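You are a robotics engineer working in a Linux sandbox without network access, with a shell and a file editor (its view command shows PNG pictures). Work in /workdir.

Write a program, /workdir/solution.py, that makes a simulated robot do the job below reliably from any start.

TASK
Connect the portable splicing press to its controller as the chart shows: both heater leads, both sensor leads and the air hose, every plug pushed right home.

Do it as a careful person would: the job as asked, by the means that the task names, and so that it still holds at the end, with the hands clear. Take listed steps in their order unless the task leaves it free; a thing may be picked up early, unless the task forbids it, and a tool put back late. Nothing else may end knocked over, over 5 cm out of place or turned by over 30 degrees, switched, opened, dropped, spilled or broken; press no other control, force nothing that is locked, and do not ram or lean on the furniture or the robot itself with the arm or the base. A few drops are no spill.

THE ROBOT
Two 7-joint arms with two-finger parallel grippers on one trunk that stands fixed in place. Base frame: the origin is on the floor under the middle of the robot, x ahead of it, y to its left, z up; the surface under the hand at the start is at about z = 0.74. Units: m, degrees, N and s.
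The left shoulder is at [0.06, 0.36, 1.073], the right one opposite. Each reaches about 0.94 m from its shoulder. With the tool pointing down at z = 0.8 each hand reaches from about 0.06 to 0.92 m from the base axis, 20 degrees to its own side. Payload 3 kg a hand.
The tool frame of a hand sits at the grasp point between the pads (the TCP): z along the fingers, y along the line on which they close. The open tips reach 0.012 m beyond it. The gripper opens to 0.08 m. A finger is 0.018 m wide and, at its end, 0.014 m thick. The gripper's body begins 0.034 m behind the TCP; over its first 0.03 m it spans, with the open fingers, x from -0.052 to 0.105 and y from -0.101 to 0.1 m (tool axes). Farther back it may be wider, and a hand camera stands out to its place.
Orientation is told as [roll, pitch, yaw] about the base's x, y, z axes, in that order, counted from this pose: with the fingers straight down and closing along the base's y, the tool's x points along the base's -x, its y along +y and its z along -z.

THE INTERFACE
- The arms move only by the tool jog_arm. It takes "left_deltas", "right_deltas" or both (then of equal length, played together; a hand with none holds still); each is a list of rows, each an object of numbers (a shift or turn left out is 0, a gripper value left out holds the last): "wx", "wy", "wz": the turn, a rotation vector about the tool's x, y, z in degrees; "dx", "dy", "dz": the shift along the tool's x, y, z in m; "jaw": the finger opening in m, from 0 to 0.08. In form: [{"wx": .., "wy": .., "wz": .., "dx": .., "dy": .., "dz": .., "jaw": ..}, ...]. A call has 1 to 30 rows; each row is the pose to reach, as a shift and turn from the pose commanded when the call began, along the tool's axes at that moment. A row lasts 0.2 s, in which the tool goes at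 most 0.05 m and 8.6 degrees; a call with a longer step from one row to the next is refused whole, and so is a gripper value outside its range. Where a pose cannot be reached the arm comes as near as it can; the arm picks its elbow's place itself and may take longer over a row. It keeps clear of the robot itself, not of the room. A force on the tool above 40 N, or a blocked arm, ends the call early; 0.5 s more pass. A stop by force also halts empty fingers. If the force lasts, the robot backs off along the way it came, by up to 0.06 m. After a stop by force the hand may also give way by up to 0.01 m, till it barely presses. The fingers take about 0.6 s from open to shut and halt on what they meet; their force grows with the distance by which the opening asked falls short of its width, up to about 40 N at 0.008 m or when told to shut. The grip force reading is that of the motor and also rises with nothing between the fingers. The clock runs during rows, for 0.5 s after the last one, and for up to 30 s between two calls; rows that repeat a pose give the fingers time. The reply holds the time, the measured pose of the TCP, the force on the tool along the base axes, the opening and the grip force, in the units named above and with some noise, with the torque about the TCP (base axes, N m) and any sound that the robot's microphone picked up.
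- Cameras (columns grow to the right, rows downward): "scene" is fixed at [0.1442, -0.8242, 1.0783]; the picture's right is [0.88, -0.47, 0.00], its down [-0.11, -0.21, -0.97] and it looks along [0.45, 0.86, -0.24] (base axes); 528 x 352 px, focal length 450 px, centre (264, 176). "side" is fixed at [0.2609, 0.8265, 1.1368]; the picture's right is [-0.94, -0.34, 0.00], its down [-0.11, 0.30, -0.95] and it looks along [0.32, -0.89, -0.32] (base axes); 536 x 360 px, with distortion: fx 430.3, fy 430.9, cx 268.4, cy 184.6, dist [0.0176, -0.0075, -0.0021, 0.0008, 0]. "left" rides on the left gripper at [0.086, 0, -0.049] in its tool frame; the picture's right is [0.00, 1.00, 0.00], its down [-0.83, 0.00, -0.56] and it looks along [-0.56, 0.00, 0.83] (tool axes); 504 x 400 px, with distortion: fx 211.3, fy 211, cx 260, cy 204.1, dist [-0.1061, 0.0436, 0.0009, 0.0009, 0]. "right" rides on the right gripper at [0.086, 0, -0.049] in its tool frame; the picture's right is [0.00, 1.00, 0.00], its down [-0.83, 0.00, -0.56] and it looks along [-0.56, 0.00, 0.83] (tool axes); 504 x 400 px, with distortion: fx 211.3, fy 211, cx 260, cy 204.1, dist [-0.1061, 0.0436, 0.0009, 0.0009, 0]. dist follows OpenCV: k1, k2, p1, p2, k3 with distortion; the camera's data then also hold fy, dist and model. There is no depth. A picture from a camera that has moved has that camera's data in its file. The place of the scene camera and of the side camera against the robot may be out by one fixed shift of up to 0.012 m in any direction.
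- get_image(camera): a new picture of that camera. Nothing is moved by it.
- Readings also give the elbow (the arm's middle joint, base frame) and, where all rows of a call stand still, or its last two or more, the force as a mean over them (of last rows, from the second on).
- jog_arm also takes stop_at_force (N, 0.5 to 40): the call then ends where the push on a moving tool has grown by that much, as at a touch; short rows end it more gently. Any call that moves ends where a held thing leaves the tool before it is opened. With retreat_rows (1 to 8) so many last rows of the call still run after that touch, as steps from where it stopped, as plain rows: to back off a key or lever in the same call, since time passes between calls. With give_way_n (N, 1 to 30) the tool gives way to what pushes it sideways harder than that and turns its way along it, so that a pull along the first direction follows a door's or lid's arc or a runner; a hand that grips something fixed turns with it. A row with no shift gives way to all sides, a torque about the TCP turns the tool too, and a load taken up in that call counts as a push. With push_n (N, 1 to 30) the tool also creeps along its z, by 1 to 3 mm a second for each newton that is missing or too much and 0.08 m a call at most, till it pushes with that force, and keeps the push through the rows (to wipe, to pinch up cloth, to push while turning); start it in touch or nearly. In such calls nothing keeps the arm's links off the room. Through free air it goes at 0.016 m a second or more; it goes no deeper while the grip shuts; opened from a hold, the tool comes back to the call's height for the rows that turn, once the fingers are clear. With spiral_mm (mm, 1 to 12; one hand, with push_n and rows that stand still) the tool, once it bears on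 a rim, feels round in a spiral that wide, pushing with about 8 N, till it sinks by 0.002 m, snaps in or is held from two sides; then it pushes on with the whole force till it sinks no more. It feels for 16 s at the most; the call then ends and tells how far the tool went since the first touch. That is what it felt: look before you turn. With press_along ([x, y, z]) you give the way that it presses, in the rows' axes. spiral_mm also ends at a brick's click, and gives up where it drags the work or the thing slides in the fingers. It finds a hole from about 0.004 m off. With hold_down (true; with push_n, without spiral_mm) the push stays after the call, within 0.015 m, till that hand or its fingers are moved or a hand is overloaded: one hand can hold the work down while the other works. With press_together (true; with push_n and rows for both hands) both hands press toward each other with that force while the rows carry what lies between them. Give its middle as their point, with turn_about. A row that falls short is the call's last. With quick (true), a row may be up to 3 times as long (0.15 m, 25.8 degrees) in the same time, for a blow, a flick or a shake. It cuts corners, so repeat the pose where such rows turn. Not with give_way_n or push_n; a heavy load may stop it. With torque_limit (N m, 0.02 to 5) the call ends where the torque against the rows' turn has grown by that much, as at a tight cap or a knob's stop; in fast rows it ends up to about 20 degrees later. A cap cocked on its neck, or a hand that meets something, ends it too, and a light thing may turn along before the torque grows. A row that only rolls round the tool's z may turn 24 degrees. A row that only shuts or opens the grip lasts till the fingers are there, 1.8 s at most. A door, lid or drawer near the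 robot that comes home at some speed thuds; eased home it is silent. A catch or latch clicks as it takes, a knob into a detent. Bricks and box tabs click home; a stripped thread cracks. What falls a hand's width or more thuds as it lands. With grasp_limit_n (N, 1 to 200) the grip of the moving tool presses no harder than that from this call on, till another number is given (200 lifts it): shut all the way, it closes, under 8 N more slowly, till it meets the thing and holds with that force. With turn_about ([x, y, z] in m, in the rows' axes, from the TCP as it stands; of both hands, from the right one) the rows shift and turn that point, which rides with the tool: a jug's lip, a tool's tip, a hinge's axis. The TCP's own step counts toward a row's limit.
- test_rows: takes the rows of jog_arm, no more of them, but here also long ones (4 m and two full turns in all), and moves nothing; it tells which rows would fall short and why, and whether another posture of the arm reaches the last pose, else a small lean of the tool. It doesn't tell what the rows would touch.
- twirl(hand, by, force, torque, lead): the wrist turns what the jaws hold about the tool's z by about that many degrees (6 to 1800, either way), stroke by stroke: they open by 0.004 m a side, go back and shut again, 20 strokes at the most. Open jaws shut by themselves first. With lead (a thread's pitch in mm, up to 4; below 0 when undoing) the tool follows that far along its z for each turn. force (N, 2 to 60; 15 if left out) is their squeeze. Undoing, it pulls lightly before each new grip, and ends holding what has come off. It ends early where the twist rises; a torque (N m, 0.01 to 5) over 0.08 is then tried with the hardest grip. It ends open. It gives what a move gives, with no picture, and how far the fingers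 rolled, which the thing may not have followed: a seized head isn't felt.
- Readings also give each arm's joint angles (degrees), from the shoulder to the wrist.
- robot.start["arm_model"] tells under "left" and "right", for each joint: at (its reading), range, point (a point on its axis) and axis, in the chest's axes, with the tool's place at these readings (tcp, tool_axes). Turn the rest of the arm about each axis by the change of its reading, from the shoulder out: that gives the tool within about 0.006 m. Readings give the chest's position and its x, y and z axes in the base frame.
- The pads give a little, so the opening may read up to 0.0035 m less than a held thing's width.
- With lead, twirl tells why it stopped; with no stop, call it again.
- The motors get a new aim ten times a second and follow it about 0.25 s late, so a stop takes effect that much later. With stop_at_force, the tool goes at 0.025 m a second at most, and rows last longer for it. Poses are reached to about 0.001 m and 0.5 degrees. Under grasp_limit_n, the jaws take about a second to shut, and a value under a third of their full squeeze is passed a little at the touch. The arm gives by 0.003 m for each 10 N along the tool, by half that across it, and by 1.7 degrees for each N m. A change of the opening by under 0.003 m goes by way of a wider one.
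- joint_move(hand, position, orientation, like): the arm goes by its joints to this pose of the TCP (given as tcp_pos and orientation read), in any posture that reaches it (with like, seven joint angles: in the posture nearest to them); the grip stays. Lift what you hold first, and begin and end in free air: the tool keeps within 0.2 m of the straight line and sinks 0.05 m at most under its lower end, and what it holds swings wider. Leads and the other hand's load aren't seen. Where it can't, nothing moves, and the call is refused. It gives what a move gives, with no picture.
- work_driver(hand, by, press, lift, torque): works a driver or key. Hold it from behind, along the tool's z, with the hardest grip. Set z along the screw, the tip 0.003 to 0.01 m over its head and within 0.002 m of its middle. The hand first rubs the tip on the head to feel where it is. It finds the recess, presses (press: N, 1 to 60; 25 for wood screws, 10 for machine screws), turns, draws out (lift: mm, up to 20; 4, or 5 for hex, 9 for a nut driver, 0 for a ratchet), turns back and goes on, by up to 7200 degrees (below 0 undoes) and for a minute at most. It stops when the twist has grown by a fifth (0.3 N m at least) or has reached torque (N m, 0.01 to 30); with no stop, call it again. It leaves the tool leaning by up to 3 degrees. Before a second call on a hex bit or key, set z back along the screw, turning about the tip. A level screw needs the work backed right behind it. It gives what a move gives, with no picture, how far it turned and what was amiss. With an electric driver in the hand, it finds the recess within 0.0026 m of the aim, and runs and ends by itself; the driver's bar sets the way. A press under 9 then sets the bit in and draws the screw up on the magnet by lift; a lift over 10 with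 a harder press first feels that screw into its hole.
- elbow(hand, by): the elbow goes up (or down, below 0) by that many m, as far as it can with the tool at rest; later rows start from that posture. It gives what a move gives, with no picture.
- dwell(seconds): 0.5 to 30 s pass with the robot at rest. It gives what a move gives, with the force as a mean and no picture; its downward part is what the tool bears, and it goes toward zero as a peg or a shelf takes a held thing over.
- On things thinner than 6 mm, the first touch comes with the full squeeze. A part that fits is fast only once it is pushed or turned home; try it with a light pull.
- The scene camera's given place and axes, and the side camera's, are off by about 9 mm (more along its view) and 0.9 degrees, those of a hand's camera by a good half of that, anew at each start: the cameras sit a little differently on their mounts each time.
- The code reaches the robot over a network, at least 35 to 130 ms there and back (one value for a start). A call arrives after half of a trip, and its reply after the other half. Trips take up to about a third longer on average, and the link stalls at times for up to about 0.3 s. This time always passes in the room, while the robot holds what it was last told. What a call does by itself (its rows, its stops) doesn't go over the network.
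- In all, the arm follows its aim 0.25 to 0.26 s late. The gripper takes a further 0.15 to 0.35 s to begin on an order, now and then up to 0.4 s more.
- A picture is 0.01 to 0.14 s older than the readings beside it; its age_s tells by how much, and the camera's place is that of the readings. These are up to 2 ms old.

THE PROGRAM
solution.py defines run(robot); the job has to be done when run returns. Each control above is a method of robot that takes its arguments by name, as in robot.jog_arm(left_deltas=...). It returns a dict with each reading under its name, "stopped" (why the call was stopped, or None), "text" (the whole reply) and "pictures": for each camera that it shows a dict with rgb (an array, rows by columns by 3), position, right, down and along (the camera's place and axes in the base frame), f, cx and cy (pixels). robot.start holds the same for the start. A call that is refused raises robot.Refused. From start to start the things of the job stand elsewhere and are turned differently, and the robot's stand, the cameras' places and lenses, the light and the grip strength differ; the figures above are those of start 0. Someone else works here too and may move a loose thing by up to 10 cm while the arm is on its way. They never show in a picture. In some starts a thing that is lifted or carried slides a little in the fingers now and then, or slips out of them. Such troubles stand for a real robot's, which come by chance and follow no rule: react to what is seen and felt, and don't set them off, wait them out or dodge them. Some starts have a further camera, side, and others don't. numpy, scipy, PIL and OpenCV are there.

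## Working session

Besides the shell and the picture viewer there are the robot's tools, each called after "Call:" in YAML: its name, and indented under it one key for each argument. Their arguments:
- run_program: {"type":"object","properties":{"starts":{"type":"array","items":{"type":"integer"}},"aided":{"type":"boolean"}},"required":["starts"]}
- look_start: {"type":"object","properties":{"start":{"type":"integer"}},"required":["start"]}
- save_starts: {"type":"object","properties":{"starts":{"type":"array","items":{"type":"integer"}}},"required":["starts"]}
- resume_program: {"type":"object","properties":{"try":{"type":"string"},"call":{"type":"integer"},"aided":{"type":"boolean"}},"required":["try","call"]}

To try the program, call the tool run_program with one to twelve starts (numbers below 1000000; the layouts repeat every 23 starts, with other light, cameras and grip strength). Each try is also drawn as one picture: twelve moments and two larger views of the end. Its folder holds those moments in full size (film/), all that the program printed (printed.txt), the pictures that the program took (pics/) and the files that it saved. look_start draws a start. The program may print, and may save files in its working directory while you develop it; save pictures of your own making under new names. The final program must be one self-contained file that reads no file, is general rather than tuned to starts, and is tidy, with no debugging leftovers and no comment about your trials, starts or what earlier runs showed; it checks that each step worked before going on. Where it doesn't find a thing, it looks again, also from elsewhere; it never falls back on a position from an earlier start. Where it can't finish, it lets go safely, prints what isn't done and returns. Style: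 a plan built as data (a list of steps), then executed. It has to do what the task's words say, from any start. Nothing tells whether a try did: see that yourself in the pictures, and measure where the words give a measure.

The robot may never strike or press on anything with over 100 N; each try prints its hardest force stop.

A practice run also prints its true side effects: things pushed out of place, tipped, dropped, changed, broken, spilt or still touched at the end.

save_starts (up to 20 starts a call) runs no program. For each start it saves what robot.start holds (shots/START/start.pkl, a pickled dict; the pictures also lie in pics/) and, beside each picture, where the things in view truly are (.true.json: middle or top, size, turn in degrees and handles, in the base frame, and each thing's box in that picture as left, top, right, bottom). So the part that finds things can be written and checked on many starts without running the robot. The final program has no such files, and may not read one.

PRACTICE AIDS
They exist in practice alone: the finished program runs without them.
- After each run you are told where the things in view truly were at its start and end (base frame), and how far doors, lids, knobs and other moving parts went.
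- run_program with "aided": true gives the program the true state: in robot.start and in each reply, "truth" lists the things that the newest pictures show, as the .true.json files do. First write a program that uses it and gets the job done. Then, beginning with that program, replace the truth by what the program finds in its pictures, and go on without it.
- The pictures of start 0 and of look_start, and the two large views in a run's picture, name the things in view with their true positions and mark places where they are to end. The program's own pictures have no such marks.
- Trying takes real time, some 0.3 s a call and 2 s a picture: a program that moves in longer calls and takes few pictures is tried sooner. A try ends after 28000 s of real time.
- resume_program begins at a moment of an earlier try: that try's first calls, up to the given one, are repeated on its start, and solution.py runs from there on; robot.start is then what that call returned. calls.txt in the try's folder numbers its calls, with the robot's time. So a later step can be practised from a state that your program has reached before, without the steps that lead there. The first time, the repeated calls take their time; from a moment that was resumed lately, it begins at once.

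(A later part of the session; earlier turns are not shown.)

```bash
cd /workdir && cat src/p5_job.py
```

```text
# ---------------------------------------------------------------- the job

SEARCH_SPOTS = [(0.5, 0.18, 1.02), (0.62, 0.18, 1.02), (0.42, 0.15, 1.0), (0.72, 0.12, 1.02), (0.55, 0.3, 1.02), (0.55, 0.02, 1.02)]
SURVEY_VIEWS = {"press": [(0, 45, 0.36, 0), (-30, 40, 0.22, -35), (0, 25, 0.19, 0), (30, 40, 0.22, 35)],
                "controller": [(0, 45, 0.36, 0), (-45, 65, 0.22, 0), (0, 35, 0.18, 0), (45, 65, 0.22, 0)]}
OVERVIEWS = [(-0.28, 0.08, 0.29), (-0.22, 0.24, 0.27), (-0.26, -0.08, 0.27), (-0.08, 0.22, 0.29), (-0.33, 0.12, 0.22)]
TRAVEL_HEIGHT = 0.2
USUAL_LEAN = {"press": 30, "controller": -39}
ORDER = {"press": ["yellow", "green", "black", "blue", "red"], "controller": ["red", "black", "blue", "green", "yellow"]}


class Job:
    def __init__(self, robot):
        self.link = Link(robot)
        self.arms = {hand: Arm(self.link, hand) for hand in ("left", "right")}
        self.machines, self.sightings, self.seated, self.parked = {}, [], set(), set()

    # -------- moving

    def space(self, filled=()):
        """As it is now, or as it will be once these sockets are filled too, with stiff cords standing off them."""
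        plugs = [self.machines[name].seated_plug(colour) for name, colour in sorted(self.seated | set(filled))]
        return Space(list(self.machines.values()), plugs, 0.04 if filled else 0.0)

    def arm_for(self, name):
        """The arm that works at this machine, with the other one out of its way."""
        for hand in set(self.arms) - self.parked - {HAND_FOR[name]}:
            self.park(hand)
        self.parked.discard(HAND_FOR[name])
        return self.arms[HAND_FOR[name]]

    def park(self, hand):
        arm = self.arms[hand]
        self.rise_to(arm, Pose(np.array([0.36, 0.5 * arm.outward, 1.06]), LEVEL))
        self.parked.add(hand)

    def travel(self, arm, goal, jaw=None, held=None, height=TRAVEL_HEIGHT, rest=1, feel=None):
        """Go by a clear way at this height over the bench or more, feeling ahead where it is tight,
        or all along if feel gives the force to stop at."""
        space = self.space()
        way = space.route(arm.pose, goal, max(arm.width, jaw or 0), held, space.bench + height)
        for tight, stretch in groupby(way, key=lambda step: step[1]):
            poses = [pose for pose, _ in stretch]
            options = {"stop_at_force": feel or 15} if tight or feel else {}
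            if arm.play(poses, jaw, 0.015 if tight else 0.045, rest * (poses[-1] is way[-1][0]), **options):
                raise Trouble("the hand met something on its way")
        if distance(arm.pose.position, goal.position) > 0.01:
            raise OutOfReach("the arm fell short of its goal")

    def rise_to(self, arm, goal):
        """Take the open hand to a pose high over the bench."""
        try:
            self.travel(arm, goal, jaw=OPEN)
        except OutOfReach:
            arm.follow(arm.pose.raised_to(goal.position[2]), stop_at_force=15)
        arm.unwind(goal)

    # -------- looking

    def locate(self, name):
        """Find the machine in the hand camera's picture, looking from elsewhere if need be."""
        arm = self.arm_for(name)
        for spot in [None] + SEARCH_SPOTS:
            if spot:
                arm.follow(arm.pose.raised_to(1.0), Pose(np.multiply(spot, [1, arm.outward, 1]), LEVEL), rest=1)
            found = find_machine(arm.look(), name, BENCH_Z, 5 if spot is None else 4)
            if found:
                self.machines[name] = found
                return
        raise Trouble(f"the {name} was not found")

    def survey(self, name):
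        """Sight the machine's sockets from several sides."""
        arm = self.arm_for(name)
        for _ in range(3):
            self.locate(name)
            machine, sightings = self.machines[name], []
            for azimuth, elevation, reach, roll in SURVEY_VIEWS[name]:
                arm.follow(viewpoint(machine.middle, machine.yaw + azimuth, elevation, reach, roll), rest=2)
                view = arm.look()
                pixels = match_sockets(view, machine, 0.016)
                if len(pixels) < 3:
                    break
                sightings.append((view, name, pixels))
            else:
                self.sightings += sightings
                return
        raise Trouble(f"the {name}'s sockets do not show clearly")

    def calibrate(self):
        mounts, self.machines, miss = calibrate(self.sightings, self.machines)
        if miss > 0.4:
            raise Trouble("the views of the sockets do not agree")
        for hand, mount in mounts.items():
            self.arms[hand].mount = mount

    def map(self, view, middle, size, pitch):
        space = self.space()
        return BenchMap(view, middle, size, pitch, space.bench, space.boxes + [plug.box(0.004) for plug in space.plugs])

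    def look_down(self, name, eye):
        """A wide map of the bench, seen by the hand that works at this machine."""
        arm = self.arm_for(name)
        self.rise_to(arm, camera_at(eye))
        view = arm.look()
        self.keep_track(view, name)
        return self.map(view, view.eye + [0.19, 0, 0], (0.56, 0.72), 0.001)

    def keep_track(self, view, name):
        """Correct the machine's place if its empty sockets show that it has moved."""
        machine, empty = self.machines[name], [colour for colour in CHART if (name, colour) not in self.seated]
        pixels = {colour: pixel for colour, pixel in match_sockets(view, machine, 0.012).items() if colour in empty}
        if not pixels and len(empty) > 2:
            self.machines[name] = find_machine(view, name, machine.origin[2], max(len(empty) - 1, 3), False) or machine
        elif len(pixels) > 1 and max(distance(view.project(machine.socket(c)), pixels[c]) for c in pixels) > 1.5:
            moved, miss = place_machine(view, machine, pixels, False)
            self.machines[name] = moved if miss < 0.6 else machine

    def own_end(self, top, name, colour):
        """Of the loose plugs of this colour in view, the one meant for this machine."""
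        outward, plugs = OUTWARD[name], top.plugs(colour)[:2]
        if not any(seated == colour for _, seated in self.seated):
            between = np.mean([machine.origin[1] for machine in self.machines.values()])
            plugs = [plug for plug in plugs if (plug.middle[1] - between + 0.1 * plug.axis[1]) * outward > 0]
        return plugs[0] if plugs else None

    def find_plug(self, name, colour):
        """A map and the plug in it; where no view shows the plug, the end of its cord tells where it is."""
        inferred = []
        for spot in OVERVIEWS:
            top = self.look_down(name, self.machines[name].pose.world(np.multiply(spot, [1, OUTWARD[name], 1])))
            plug = self.own_end(top, name, colour)
            if plug:
                return top, plug
            inferred += [(top, plug) for plug in top.inferred_plugs(colour)]
        if not inferred:
            raise Trouble(f"the {colour} lead was not found")
        return max(inferred, key=lambda found: found[1].middle[1] * OUTWARD[name])

    def look_at(self, arm, plug, poses):
        """A map round the plug from the first of these poses that the hand can take, and the plug in it."""
        space = self.space()
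        pose = next((pose for pose in poses if space.clearance(pose, OPEN) > ROOMY and arm.reaches(pose)), arm.pose)
        self.travel(arm, pose, jaw=OPEN, height=0.1, rest=2)
        near = self.map(arm.look(), plug.middle, (0.3, 0.3) if plug.seen else (0.4, 0.4), 0.0006)
        return near, nearest(near.plugs(plug.colour), plug, 0.025 if plug.seen else 0.07)

    def close_look(self, arm, plug):
        """The plug from the side and from above, which also tells whether it lies flat."""
        across = float(np.clip(wrapped(bearing(plug.axis) + 90, 180), -50, 50))
        side, from_side = self.look_at(arm, plug, [viewpoint(plug.middle, facing, elevation, reach)
                                                   for elevation, reach in ((40, 0.21), (45, 0.26), (55, 0.22))
                                                   for facing in (across, 0, across + 30, across - 30)])
        for turns in ((0, 35, -35), (-35, 35))[:1 + plug.seen]:
            near, from_above = self.look_at(arm, plug, [
                camera_at(plug.middle + UP * height - back * heading(across + more), across + more, lean)
                for back, height, lean in ((0.0, 0.19, -15), (0.04, 0.22, -10), (0.07, 0.26, 0), (0.14, 0.26, 0))
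                for more in turns])
            if from_above:
                break
        else:
            inferred = nearest(near.inferred_plugs(plug.colour), plug, 0.08)
            if inferred is None:
                raise Trouble(f"the {plug.colour} plug is not where it was")
            return near, inferred
        if from_side and distance(from_side.middle, from_above.middle) < 0.025:
            tilted = fit_plug([near, side], from_above, flat=False)
            slope, rise = abs(tilted.axis[2]), tilted.middle[2] - from_above.middle[2]
            if (slope > 0.07 or rise > 0.002) and rise > slope * plug.lead.barrel / 2 - 0.0012:
                return near, tilted
        return near, from_above

    def inspect(self, name):
        """Take note of any socket of this machine that has lost its plug."""
        arm = self.arm_for(name)
        self.rise_to(arm, camera_at(self.machines[name].pose.world([-0.24, 0, 0.29])))
        self.seated -= {(name, colour) for colour in match_sockets(arm.look(), self.machines[name], 0.003, 0.85)}

    # -------- handling plugs

    def loose_plugs(self, top, but):
        return [plug for colour in CHART for plug in top.plugs(colour) if distance(plug.middle, but.middle) > 0.012]

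    def choose_grip(self, arm, top, plug, name, loose, tried, firm):
        machine, space = self.machines[name], self.space()
        grips = loose_grips(plug, top, top.cords(plug.colour))
        if firm and plug.seen:
            grips += firm_grips(plug, machine, lean_for(space.including(loose), machine, plug.colour), space.bench)
        for grip in ranked(grips, space.including(loose), top, top.others(plug), tried)[:25]:
            if arm.reaches(grip.pose.shifted(UP * 0.1), grip.pose):
                return grip
        raise Trouble(f"there is no room to grip the {plug.colour} plug")

    def pick(self, name, top, plug, tried, firm):
        """Take hold of the plug and lift it. Gives the grip and the plug's pose in the tool's frame."""
        arm, loose = self.arm_for(name), self.loose_plugs(top, plug)
        near, plug = self.close_look(arm, plug)
        grip = self.choose_grip(arm, near, plug, name, loose, tried, firm)
        tried.append(grip)
        above = grip.pose.shifted(UP * 0.024)
        self.travel(arm, above, jaw=grip.jaw, height=0.11)
        arm.settle(above)
        arm.follow(grip.pose, step=0.006, rest=1, stop_at_force=6)
        short = arm.pose.position[2] - grip.pose.position[2]
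        if short > max(1.2 * grip.radius, 0.004):
            raise Trouble(f"the fingers did not get down round the {plug.colour} plug")
        arm.set_jaw(0)
        crosswise = arm.width > 2 * grip.radius + 0.008
        held = arm.pose.sees((plug if crosswise else grip.aligned).pose)
        arm.follow(arm.pose.shifted(UP * 0.028), step=0.014)
        if arm.width < grip.radius:
            raise Trouble(f"the fingers missed the {plug.colour} plug")
        return replace(grip, firm=grip.firm and short < 0.0022 and self.holds(arm, plug.colour)), held

    def holds(self, arm, colour):
        return abs(arm.width - (2 * CHART[colour].radius - 0.0013)) < 0.0015

    def ready_grip(self, name, plug, space):
        """The grip that takes this plug straight to its socket with room to spare, if there is one."""
        grips = firm_grips(plug, self.machines[name], USUAL_LEAN[name], space.bench, (-15, 0))[::2]
        return grips[0] if all(space.clearance(grip.pose, grip.jaw) > 0.012 for grip in grips) else None

    def lay_down(self, name, top, plug, grip, held, filled=()):
        """Put the held plug where it can be gripped well, also once these sockets are filled."""
        arm, machine = self.arm_for(name), self.machines[name]
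        if arm.width < grip.radius:
            raise Trouble(f"the {plug.colour} plug slipped out of the fingers")
        anchors = [self.machines[other].socket(colour) for other, colour in self.seated if colour == plug.colour]
        loose, trailing = self.loose_plugs(top, plug), distance(grip.pose.position, plug.middle) * grip.on_cord
        space, later = self.space().including(loose), self.space(filled).including(loose)
        places = ((laid.pose.carrying(held), self.ready_grip(name, laid, later))
                  for laid in resting_places(top, plug, machine, anchors[0] if anchors else None, trailing))
        places = ((down, ready) for down, ready in places if ready and space.clearance(down, grip.jaw) > 0.008)
        down = next((down for down, ready in islice(places, 20)
                     if arm.reaches(down.shifted(UP * 0.03), down) and arm.reaches(ready.pose.shifted(UP * 0.1), ready.pose)), grip.pose)
        self.travel(arm, down.shifted(UP * 0.025), held=held, height=0, rest=0, feel=6)
        self.put_down(arm, down)

    def put_down(self, arm, down):
        arm.follow(down.shifted(UP * 0.001), step=0.008, rest=1, stop_at_force=5)
        arm.set_jaw(min(OPEN, arm.width + 0.012))
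        arm.follow(arm.pose.shifted(UP * 0.04), step=0.02)

    def insert(self, name, colour, held, loose):
        """Carry the plug to its socket and push it home. Tells whether it snapped in."""
        arm, machine = self.arm_for(name), self.machines[name]
        for home, gap in seatings(self.space().including(loose), machine, colour, held)[:8]:
            hover = home.shifted(-machine.inward * (PIN + 0.025))
            if gap > -0.003 and arm.reaches(hover, home):
                break
        else:
            return False
        try:
            self.travel(arm, hover, held=held, height=0.07, feel=12)
        except Trouble:
            return False
        mouth = home.shifted(-machine.inward * (PIN + 0.005))
        for spiral in (6, 10):
            if not self.holds(arm, colour):
                return False
            if not arm.follow(mouth, step=0.006, rest=1, stop_at_force=5):
                arm.settle(mouth)
            if self.push(arm, machine, spiral):
                return True
            if (home.position - arm.pose.position) @ machine.inward < PIN / 2:
                arm.set_jaw(arm.width + 0.005)
                arm.set_jaw(0)
                if self.push(arm, machine, 1):
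                    return True
            arm.follow(arm.pose.shifted(machine.inward * ((hover.position - arm.pose.position) @ machine.inward)), step=0.008)
        return False

    def push(self, arm, machine, spiral):
        heard = len(self.link.sounds)
        arm.jog([{}] * 3, push_n=20, spiral_mm=spiral, press_along=(arm.pose.frame.T @ machine.inward).tolist())
        return "snap" in self.link.sounds[heard:]

    def let_go(self, arm):
        arm.set_jaw(min(OPEN, arm.width + 0.009))
        back = arm.pose.shifted(arm.pose.frame[:, 2] * -0.04)
        arm.follow(back, step=0.01, stop_at_force=12)

    def recover(self, arm):
        """Free the hand after a mishap."""
        arm.set_jaw(min(OPEN, arm.width + 0.012))
        arm.follow(arm.pose.shifted(UP * 0.03 - heading(0) * 0.005), step=0.01, stop_at_force=15)

    # -------- freeing a lead that runs behind one of the controller's feet

    def caught_lead(self, name):
        """The colour of a lead that comes out from under the controller on the side of this machine's hand."""
        side, frame = OUTWARD[name], self.machines["controller"].pose
        top = self.look_down(name, frame.world([-0.23, 0.157 * side, 0.29]))
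        strip = frame.world([(x, 0.146 * side, 0.0035) for x in np.arange(-0.04, 0.09, 0.001)])
        return next((colour for colour, lead in CHART.items() if lead.hue and top.read(top.masks[colour], strip).sum() > 2), None)

    def stance(self, arm):
        """The pose from which this hand can push the controller's display, if it reaches that far."""
        controller = self.machines["controller"]
        stances = (Pose(controller.pose.world([0.025, side * arm.outward, 0.124]), tool_frame(controller.yaw, 35))
                   for side in (0, 0.04, 0.08))
        return next((ready for ready in stances if self.space().clearance(ready, 0) > 0.004
                     and arm.reaches(ready, ready.shifted(heading(controller.yaw) * 0.044))), None)

    def tip_back(self, arm, ready):
        """Push the controller's display until the front feet are off the bench."""
        ahead = heading(self.machines["controller"].yaw)
        self.parked.discard(arm.hand)
        self.travel(arm, ready, jaw=0)
        if not arm.follow(ready.shifted(ahead * 0.025), step=0.003, rest=1, stop_at_force=5):
            raise Trouble("the fingers did not meet the controller")
        arm.follow(arm.pose.shifted(ahead * 0.027), step=0.004, rest=1)

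    def sweep_round(self, arm, corner, more):
        """The hand's way round the controller's corner to the front."""
        yaw, span = self.machines["controller"].yaw, max(distance(corner[:2], arm.pose.position[:2]), 0.11)
        first = np.clip(abs(bearing(arm.pose.position - corner) - yaw), 90, 140)
        return [Pose(corner + (span + longer) * heading(yaw + arm.outward * angle), arm.pose.frame)
                for angle, longer in zip(np.linspace(first, 150, 5), np.linspace(0, more, 5))]

    def draw_through(self, arm, corner, more, colour, held):
        """The left hand's way along the press until the lead's far end is past the controller's corner."""
        way = heading(bearing(self.machines["press"].pose.world([-0.19, 0.25, 0]) - corner))
        last = Plug(colour, corner + (CORD + 0.19 + more) * way, way).pose.carrying(held)
        return [arm.pose, arm.pose.shifted(heading(180) * 0.05), last]

    def unhook(self, name, colour, tried):
        """Bring the lead out from behind the foot on this hand's side while the other hand tips the controller back."""
        corner = self.machines["controller"].pose.world([-0.048, 0.14 * OUTWARD[name], 0.04])
        puller = name if self.stance(self.arms["left"]) else "press"
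        helper = self.arms["right" if puller == "press" else "left"]
        ready = self.stance(helper)
        if ready is None:
            raise Trouble("the controller's display is out of reach")
        grip, held = self.pick(puller, *self.find_plug(puller, colour), tried, False)
        arm, more = self.arm_for(puller), 0.015 * len(tried)
        way = self.sweep_round(arm, corner, more) if puller == name else self.draw_through(arm, corner, more, colour, held)
        self.travel(arm, way[0], held=held, height=0, feel=6)
        self.tip_back(helper, ready)
        arm.follow(*way[1:], step=0.01, rest=1, stop_at_force=10)
        helper.follow(ready, step=0.003, rest=1)
        self.put_down(arm, arm.pose.shifted(UP * (grip.pose.position[2] - arm.pose.position[2])))

    def free_leads(self):
        """See to it that no lead is caught under the controller."""
        tried = {"press": [], "controller": []}
        for name in tried:
            for _ in range(4):
                colour = self.caught_lead(name)
                if colour is None:
                    break
                try:
                    self.unhook(name, colour, tried[name])
                except Trouble as trouble:
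                    print(f"{trouble}; trying again")
                    for hand in set(self.arms) - self.parked:
                        self.recover(self.arms[hand])
        if any(tried.values()):
            self.sightings = [sighting for sighting in self.sightings if sighting[1] != "controller"]
            self.survey("controller")
            self.calibrate()

    # -------- connecting

    def shut_in(self, top, name, colour):
        """A plug whose turn comes later and that would by then be out of the hand's reach, if there is one."""
        order = ORDER[name]
        for k in range(order.index(colour) + 1, len(order)):
            plug, filled = self.own_end(top, name, order[k]), [(name, earlier) for earlier in order[:k]]
            if plug is None:
                continue
            firm = firm_grips(plug, self.machines[name], USUAL_LEAN[name], top.bench)
            sure = [grip for grip in loose_grips(plug, top) if grip.cost < 3.6]
            if not ranked(firm, self.space(filled), None, None, []) and not ranked(sure, self.space([(name, colour)]), None, None, []):
                return plug, filled
        return None

    def connect(self, name, colour):
        if (name, colour) in self.seated:
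            return
        arm, tried, moved = self.arm_for(name), [], []
        for _ in range(10):
            try:
                top, plug = self.find_plug(name, colour)
                awkward = len(moved) < 3 and self.shut_in(top, name, colour)
                if awkward:
                    self.lay_down(name, top, awkward[0], *self.pick(name, top, awkward[0], moved, False), awkward[1])
                    continue
                grip, held = self.pick(name, top, plug, tried, True)
                if grip.firm and self.insert(name, colour, held, self.loose_plugs(top, plug)):
                    self.seated.add((name, colour))
                    self.let_go(arm)
                    return
                self.lay_down(name, top, plug, grip, held)
            except Trouble as trouble:
                print(f"{trouble}; trying again")
                self.recover(arm)
        raise Trouble(f"the {colour} plug would not go into the {name}")


CONNECTIONS = [(name, colour) for name, order in ORDER.items() for colour in order]

PLAN = [
    (Job.survey, "controller"),
    (Job.survey, "press"),
    (Job.calibrate,),
    (Job.free_leads,),
    *[(Job.connect, name, colour) for name, colour in CONNECTIONS],
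    (Job.inspect, "controller"),
    (Job.inspect, "press"),
    *[(Job.connect, name, colour) for name, colour in CONNECTIONS],
    (Job.park, "left"),
    (Job.park, "right"),
]
GROUNDWORK = (Job.survey, Job.calibrate)


def run(robot):
    job = Job(robot)
    for step, *arguments in PLAN:
        try:
            step(job, *arguments)
        except Trouble as trouble:
            print(f"{step.__name__}: {trouble}")
            if step in GROUNDWORK:
                break
    for name, colour in CONNECTIONS:
        if (name, colour) not in job.seated:
            print(f"Not done: the {colour} plug is not in the {name}'s {CHART[colour].socket} socket.")
```

```bash
cd /workdir && cat src/p2_plug.py src/p3_arm.py
```

```text
# ---------------------------------------------------------------- finding the leads

def disc(radius):
    return cv2.getStructuringElement(cv2.MORPH_ELLIPSE, (2 * int(round(radius)) + 1,) * 2)


def distance_from(mask, pitch):
    return cv2.distanceTransform((~mask).astype(np.uint8), cv2.DIST_L2, 5) * pitch


class BenchMap:
    """A view redrawn from straight above at the height of the cords, with a mask for each lead.
    Columns run along x, rows along y."""

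    def __init__(self, view, middle, size, pitch, bench, obstacles):
        self.view, self.pitch, self.bench = view, pitch, bench
        grid = plane_grid(np.r_[middle[:2], bench + 0.0035], heading(0), heading(90),
                          int(size[0] / pitch), int(size[1] / pitch), pitch)
        self.corner, pixels = grid[0, 0], view.project(grid)
        hidden = np.any([box.hides(view.eye, grid[::2, ::2]) for box in obstacles + view.fingers], axis=0)
        self.seen = view.shows(pixels) & ~np.kron(hidden, np.ones((2, 2), bool))[:len(grid), :grid.shape[1]]
        if self.seen.sum() * pitch ** 2 < 0.002:
            raise Trouble("the bench is out of sight")
        rgb = view.sample(cv2.GaussianBlur(view.rgb.astype(np.float32), (0, 0), 0.4), pixels, cv2.INTER_CUBIC)
        shown = rgb[self.seen][::7]
        white = np.median(shown[shown.min(axis=1) >= np.percentile(shown.min(axis=1), 60)], axis=0)
        hue, saturation, value = cv2.split(cv2.cvtColor(np.maximum(rgb / white, 1e-3), cv2.COLOR_RGB2HSV))
        light = cv2.morphologyEx(value * self.seen, cv2.MORPH_CLOSE, np.ones((int(0.04 / pitch),) * 2))
        light = np.clip(cv2.blur(light, (int(0.01 / pitch),) * 2), 0.6, 1.05)
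        bare = cv2.morphologyEx((self.seen & (saturation < 0.2) & (value > 0.55)).astype(np.uint8), cv2.MORPH_OPEN,
                                np.ones((int(0.012 / pitch),) * 2))
        self.top = np.zeros_like(bare)
        cv2.fillConvexPoly(self.top, cv2.convexHull(cv2.findNonZero(bare)), 1)
        self.top = self.top.astype(bool)
        usable = self.seen & self.top
        self.masks = {colour: usable & (saturation > 0.32) & (value > 0.25) & (abs((hue - lead.hue + 180) % 360 - 180) < 20)
                      for colour, lead in CHART.items() if lead.hue is not None}
        self.dark = usable & (saturation <= 0.32) & (value < 0.6 * light)
        black = cv2.morphologyEx((self.dark & (value < 0.5 * light)).astype(np.uint8), cv2.MORPH_CLOSE, disc(0.0012 / pitch))
        self.masks["black"] = (black > 0) & (distance_from(~self.seen, pitch) > 0.004)
        self.depths = {colour: distance_from(~mask, pitch) for colour, mask in self.masks.items()}

    def cells(self, points):
        """Where points of the room show in the map, as (column, row)."""
        way = np.asarray(points) - self.view.eye
        flat = self.view.eye + way * ((self.corner[2] - self.view.eye[2]) / np.minimum(way[..., 2:], -1e-3))
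        return (flat - self.corner)[..., :2] / self.pitch

    def spots(self, cells, height):
        """The points at this height over the bench that show at these cells."""
        way = self.corner + np.insert(np.asarray(cells, float) * self.pitch, 2, 0, axis=-1) - self.view.eye
        return self.view.eye + way * ((self.bench + height - self.view.eye[2]) / way[..., 2:])

    def read(self, layer, points):
        cells = np.clip(np.round(self.cells(points)).astype(int), 0, np.array(layer.shape[::-1]) - 1)
        return layer[cells[..., 1], cells[..., 0]]

    def silhouette(self, plug):
        cells = self.cells(plug.rims())
        return cells[cv2.convexHull(cells.astype(np.float32), returnPoints=False)[:, 0]]

    def likeness(self, plug):
        """How well a barrel in this place fills its colour's mask and leaves the surroundings empty."""
        hull = self.silhouette(plug)
        first = np.maximum(hull.min(axis=0) - 0.004 / self.pitch, 0).astype(int)
        last = np.maximum(hull.max(axis=0) + 0.004 / self.pitch, 0).astype(int)
        window = self.masks[plug.colour][first[1]:last[1], first[0]:last[0]]
        if min(window.shape) < 2:
            return 0.0
        drawn = cv2.fillConvexPoly(np.zeros(window.shape, np.uint8), np.round((hull - first) * 16).astype(np.int32), 1, shift=4)
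        around = cv2.dilate(drawn, disc(0.004 / self.pitch)) > drawn
        return float(window[drawn > 0].sum() / max(cv2.contourArea(hull.astype(np.float32)), drawn.sum(), 1)
                     - window[around].sum() / max(around.sum(), 1))

    def cord_end(self, plug):
        """How much the plug's rear looks like a black boot with a cord behind it."""
        boot = self.read(self.dark, plug.tail + np.outer([0.001, 0.003, 0.005], plug.axis)).mean()
        fan = np.array([heading(bearing(plug.axis) + 180 + a) for a in range(-40, 41, 4)])
        level = np.r_[plug.tail[:2], (plug.tail[2] + self.corner[2]) / 2]
        cord = np.mean([self.read(self.masks[plug.colour], level + far * fan).max() for far in (0.008, 0.013, 0.018)])
        return float(boot + cord)

    def runs_on(self, plug):
        """Whether the barrel's colour goes on past the pin, as a dark seam in the bench does."""
        ahead = plane_grid(plug.tip + 0.012 * plug.axis, plug.axis, np.cross(UP, plug.axis), 8, 5, 0.003)
        return self.read(self.masks[plug.colour], ahead).mean() > 0.7

    def edge(self, plug):
        """Outline points of the colour's mask near the barrel."""
        contours = cv2.findContours(self.masks[plug.colour].astype(np.uint8), cv2.RETR_LIST, cv2.CHAIN_APPROX_NONE)[0]
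        points = np.vstack([np.zeros((0, 1, 2)), *contours])[:, 0]
        points = points[abs(outside(self.silhouette(plug), points)) < 0.004 / self.pitch]
        covered = ~self.seen | np.any([mask for colour, mask in self.masks.items()
                                       if colour not in (plug.colour, "black")], axis=0)
        return points[distance_from(covered, self.pitch)[points[:, 1].astype(int), points[:, 0].astype(int)] > 0.0015]

    def plugs(self, colour):
        """Every plug of this colour, the likeliest first."""
        lead, found = CHART[colour], []
        bulk = cv2.GaussianBlur(self.masks[colour].astype(np.float32), (0, 0), 0.9 * lead.radius / self.pitch)
        peaks = np.argwhere((bulk > 0.45) & (bulk == cv2.dilate(bulk, np.ones((int(0.02 / self.pitch),) * 2))))
        for cell in sorted(peaks, key=lambda cell: -bulk[tuple(cell)])[:6]:
            middle = self.spots(cell[::-1], lead.radius)
            if any(distance(middle, other.middle) < 0.015 for other in found):
                continue
            guesses = [Plug(colour, middle + along * heading(a), heading(a))
                       for a in range(0, 180, 15) for along in (0, -0.005, 0.005)]
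            plug = fit_plug([self], max(guesses, key=self.likeness))
            plug = max(plug, replace(plug, axis=-plug.axis), key=self.cord_end)
            if self.likeness(plug) > 0.48 and self.cord_end(plug) > 0.6 and not self.runs_on(plug):
                found.append(plug)
        return sorted(found, key=lambda plug: -self.likeness(plug))

    def trace(self, colour, start, way, length, step=0.01):
        """Points along a cord from start on, setting out on this bearing, as far as it can be followed."""
        points, bends = [np.r_[start[:2], self.corner[2]]], np.arange(-45, 46, 5)
        while len(points) * step <= length:
            fan = np.array([heading(way + bend) for bend in bends])
            depth = [self.read(self.depths[colour], points[-1] + far * step * fan) for far in (1, 2)]
            best = np.argmax(depth[0] + 0.5 * depth[1] - abs(bends) * 2e-5)
            if depth[0][best] == depth[1][best] == 0:
                break
            way += bends[best]
            points.append(points[-1] + step * fan[best])
        return np.array(points)

    def cord_from(self, plug, length):
        return self.trace(plug.colour, plug.tail, bearing(-plug.axis), length)

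    def cords(self, colour):
        """The stretches of this colour's cord that are in view, each as points a centimetre apart."""
        lead, depth = CHART[colour], self.depths[colour]
        cells = np.argwhere((depth > 0.5 * lead.cord_radius) & (depth < lead.cord_radius + 0.0015))[:, ::-1]
        unvisited, lines = self.spots(cells, 0.0035), []
        while len(unvisited):
            patch = unvisited[np.linalg.norm(unvisited - unvisited[len(unvisited) // 2], axis=1) < 0.008]
            way = bearing(np.linalg.svd(patch - patch.mean(axis=0), full_matrices=False)[2][0])
            halves = [self.trace(colour, patch.mean(axis=0), way + back, CORD) for back in (0, 180)]
            halves = [half[:1 + np.argmax(np.r_[self.read(depth, half[1:]) > lead.cord_radius + 0.0025, True])] for half in halves]
            lines.append(np.vstack([halves[1][::-1], halves[0][1:]]))
            unvisited = unvisited[np.linalg.norm(unvisited[:, None] - lines[-1], axis=2).min(axis=1) > 0.016]
        return [line for line in lines if len(line) > 5]

    def inferred_plugs(self, colour):
        """A plug at each place where this colour's cord thickens or goes out of sight, other than under a lead."""
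        lead, found = CHART[colour], []
        covers = distance_from(np.any([self.masks[other] for other in CHART if other not in (colour, "black")], axis=0), self.pitch)
        for line, way in product(self.cords(colour), (1, -1)):
            before, _, end = line[::way][-3:]
            axis = unit(end - before)
            if self.read(covers, end + np.outer([0.005, 0.012], axis)).min() > 0.003:
                middle = np.r_[end[:2], self.bench + lead.radius] + axis * (BOOT + lead.barrel / 2)
                found.append(Plug(colour, middle, axis, False))
        return found

    def others(self, plug):
        """How high the other leads' cords stand over the bench, cell by cell."""
        own = np.zeros(self.seen.shape, np.uint8)
        cv2.fillConvexPoly(own, np.round(self.silhouette(plug)).astype(np.int32), 1)
        cv2.line(own, *np.round(self.cells([plug.tip, plug.middle])).astype(int).tolist(), 1, int(0.011 / self.pitch))
        masks = {colour: mask & (own == 0) for colour, mask in self.masks.items()}
        cv2.line(own, *np.round(self.cells([plug.middle, plug.tail])).astype(int).tolist(), 1, int(0.009 / self.pitch))
        solid = cv2.morphologyEx(self.masks["black"].astype(np.uint8), cv2.MORPH_OPEN, disc(0.002 / self.pitch)) > 0
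        masks["black"] = solid & (distance_from(own > 0, self.pitch) > 0.0025)
        return np.max([mask * 2 * CHART[colour].cord_radius for colour, mask in masks.items() if colour != plug.colour], axis=0)


def nearest(plugs, to, within):
    return min((plug for plug in plugs if distance(plug.middle, to.middle) < within),
               key=lambda plug: distance(plug.middle, to.middle), default=None)


def outside(hull, points):
    """How far points lie outside a convex outline, below zero inside it."""
    sides = unit(np.roll(hull, -1, axis=0) - hull)
    normals = sides[:, ::-1] * [1, -1]
    return (points @ normals.T - (hull * normals).sum(axis=1)).max(axis=1)


def fit_plug(maps, guess, flat=True):
    """Fit the barrel's outline to the edges in these maps; flat keeps it lying on the bench."""
    def moved(x):
        rise, pitch = (0, 0) if flat else x[3:5]
        middle = np.r_[guess.middle[:2] + x[:2] / 1000, maps[0].bench + guess.lead.radius + rise / 1000]
        return Plug(guess.colour, middle, unit(heading(bearing(guess.axis) + x[2]) + UP * np.tan(np.radians(pitch))))

    def misses(x, edges):
        plug, rows = moved(x), [x * np.r_[0.01, 0.01, 0.01, 0.05, 0.02, np.ones(len(maps))]]
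        for k, (top, edge) in enumerate(zip(maps, edges)):
            pixel = distance(top.view.eye, plug.middle) / top.view.focal[0] / top.pitch
            rows.append(outside(top.silhouette(plug), edge) / pixel - x[5 + k])
        return np.concatenate(rows)

    x = np.zeros(5 + len(maps))
    for scale in (1.0, 0.4) if flat else (3.0, 1.5, 0.5):
        edges = [top.edge(moved(x)) for top in maps]
        x = least_squares(lambda y: misses(y - 100, edges), x + 100, loss="cauchy", f_scale=scale, diff_step=1e-4,
                          max_nfev=25).x - 100
    return moved(x)


# ---------------------------------------------------------------- the hand's shape

LEVEL = np.diag([-1.0, 1.0, -1.0])
CAMERA = Pose(np.array([0.086, 0, -0.049]), axes([-0.5624, 0, 0.8269], [0, 1, 0]))
OPEN = 0.08
EASY_POSTURE = (0, 10, 0, 120, 0, 55, 0)


def outline(low, high, step=0.012):
    """Points along the edges of a box."""
    lines = [np.linspace(a, b, int(np.ceil((b - a) / step)) + 1) for a, b in zip(low, high)]
    points = np.stack(np.meshgrid(*lines), axis=-1).reshape(-1, 3)
    return points[(np.isclose(points, low) | np.isclose(points, high)).sum(axis=1) >= 2]


HAND_BODY = np.array([((-0.020, -0.101, -0.060), (0.020, 0.101, -0.034)),
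                      ((-0.026, -0.103, -0.088), (0.026, 0.103, -0.060)),
                      ((-0.032, -0.104, -0.100), (0.032, 0.104, -0.088)),
                      ((-0.052, -0.020, -0.080), (-0.020, 0.020, -0.044)),
                      ((0.075, -0.014, -0.070), (0.100, 0.014, -0.044)),
                      ((-0.050, -0.050, -0.220), (0.050, 0.050, -0.110))])
FINGER = np.array([((-0.009, 0, -0.022), (0.009, 0.014, 0.012)), ((-0.011, 0.008, -0.034), (0.011, 0.026, -0.022))])


@lru_cache(maxsize=None)
def hand_shape(jaw_mm):
    """The hand as boxes in the tool frame, and points along their edges."""
    finger = FINGER + [0, jaw_mm / 2000, 0]
    boxes = np.vstack([HAND_BODY, finger, np.sort(finger * [1, -1, 1], axis=1)])
    return boxes, np.vstack([outline(low, high) for low, high in boxes])


def own_shadow(pose, jaw):
    """Boxes round the parts of the hand that its own camera sees."""
    boxes = [Box(pose, (-0.02, -0.2, -0.06), (0.03, 0.2, -0.029))]
    for side in (1, -1):
        for inner, outer, back, front in ((-0.004, 0.017, -0.014, 0.015), (0.003, 0.032, -0.04, -0.002)):
            low, high = sorted(side * (jaw / 2 + np.array([inner, outer])))
            boxes.append(Box(pose, (-0.012, low, back), (0.012, high, front)))
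    return boxes


def tool_frame(facing, lean):
    """Tool axes from above, with the camera looking along facing and the fingers leaning that way."""
    return turn(UP * facing) @ turn([0, -lean, 0]) @ LEVEL


def camera_at(eye, facing=0.0, lean=0.0):
    frame = tool_frame(facing, lean)
    return Pose(eye - frame @ CAMERA.position, frame)


def viewpoint(target, azimuth, elevation, reach, roll=0.0):
    """Tool pose that puts the target in the middle of the hand camera's picture."""
    along = heading(azimuth) * np.cos(np.radians(elevation)) - UP * np.sin(np.radians(elevation))
    frame = axes(along, np.cross(UP, heading(azimuth))) @ turn([0, 0, roll]) @ CAMERA.frame.T
    return Pose(target - reach * along - frame @ CAMERA.position, frame)


# ---------------------------------------------------------------- the robot

class Trouble(Exception):
    """Something did not turn out as planned."""


class OutOfReach(Trouble):
    """The arm fell short of its goal."""


class Link:
    """The robot's controls, its latest readings and everything it has heard."""

    def __init__(self, robot):
        self.robot, self.readings, self.sounds = robot, robot.start, []

    def call(self, control, **arguments):
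        try:
            reply = getattr(self.robot, control)(**arguments)
        except self.robot.Refused as refusal:
            raise Trouble(f"{control} was refused: {refusal}")
        if "left_tcp_pos" in reply:
            self.readings = reply
        for line in re.findall(r"heard: (.*)", reply["text"]):
            self.sounds += re.findall(r"[a-z]+", line)
        return reply


class Arm:
    def __init__(self, link, hand):
        self.link, self.hand, self.mount = link, hand, np.zeros(6)
        self.outward = 1 if hand == "left" else -1

    def reading(self, name):
        return np.array(self.link.readings[f"{self.hand}_{name}"], float)

    @property
    def pose(self):
        return Pose(self.reading("tcp_pos"),
                    Rotation.from_euler("xyz", self.reading("orientation"), degrees=True).as_matrix() @ LEVEL)

    @property
    def width(self):
        return float(self.reading("gripper_width"))

    def rows(self, poses, jaw=None):
        here, grip = self.pose, {} if jaw is None else {"jaw": float(jaw)}
        moves = [np.r_[here.local(pose.position), turn_of(here.frame.T @ pose.frame)] for pose in poses]
        return [dict(zip(("dx", "dy", "dz", "wx", "wy", "wz"), move.tolist()), **grip) for move in moves]

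    def jog(self, rows, **options):
        """Play the rows; the answer tells why they were stopped, if they were."""
        return self.link.call("jog_arm", **{f"{self.hand}_deltas": rows}, **options)["stopped"]

    def reaches(self, *waypoints):
        reply = self.link.call("test_rows", **{f"{self.hand}_deltas": self.rows(waypoints)})
        return "every row is in reach" in reply["text"]

    def play(self, poses, jaw, step, rest, **options):
        """Go through closely spaced poses, as many to a row as step allows."""
        last, picked = self.pose, []
        for pose, following in zip(poses, poses[1:] + [None]):
            if following is None or len(last.steps_to(following, step, 8)) > 1:
                picked += last.steps_to(pose, 0.048, 8.3)
                last = pose
        picked += picked[-1:] * rest
        for first in range(0, len(picked), 30):
            stopped = self.jog(self.rows(picked[first:first + 30], jaw), **options)
            if stopped:
                return stopped
        return None

    def follow(self, *waypoints, jaw=None, step=0.04, rest=0, **options):
        poses = [self.pose]
        for waypoint in waypoints:
            poses += poses[-1].steps_to(waypoint, step, 8)
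        return self.play(poses[1:], jaw, step, rest, **options)

    def settle(self, pose, within=0.0005):
        for _ in range(3):
            if distance(self.pose.position, pose.position) > within:
                self.follow(pose, rest=1)

    def unwind(self, pose):
        """Come to this pose, high in free air, with the joints far from their ends."""
        twist = abs(self.reading("joint angles") - EASY_POSTURE)[[0, 2, 4]].max()
        if twist > 40 or distance(self.pose.position, pose.position) > 0.01:
            orientation = Rotation.from_matrix(pose.frame @ LEVEL).as_euler("xyz", degrees=True)
            if self.link.call("joint_move", hand=self.hand, position=pose.position.tolist(),
                              orientation=orientation.tolist(), like=list(EASY_POSTURE))["stopped"]:
                raise Trouble("the arm met something as it changed its posture")

    def set_jaw(self, jaw):
        if self.jog([{"jaw": float(jaw)}] * 2):
            self.jog([{"jaw": float(jaw)}] * 2)

    def look(self):
        picture = self.link.call("get_image", camera=self.hand)["pictures"][self.hand]
        return View(picture, self.hand, self.mount, own_shadow(self.pose, self.width))
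```

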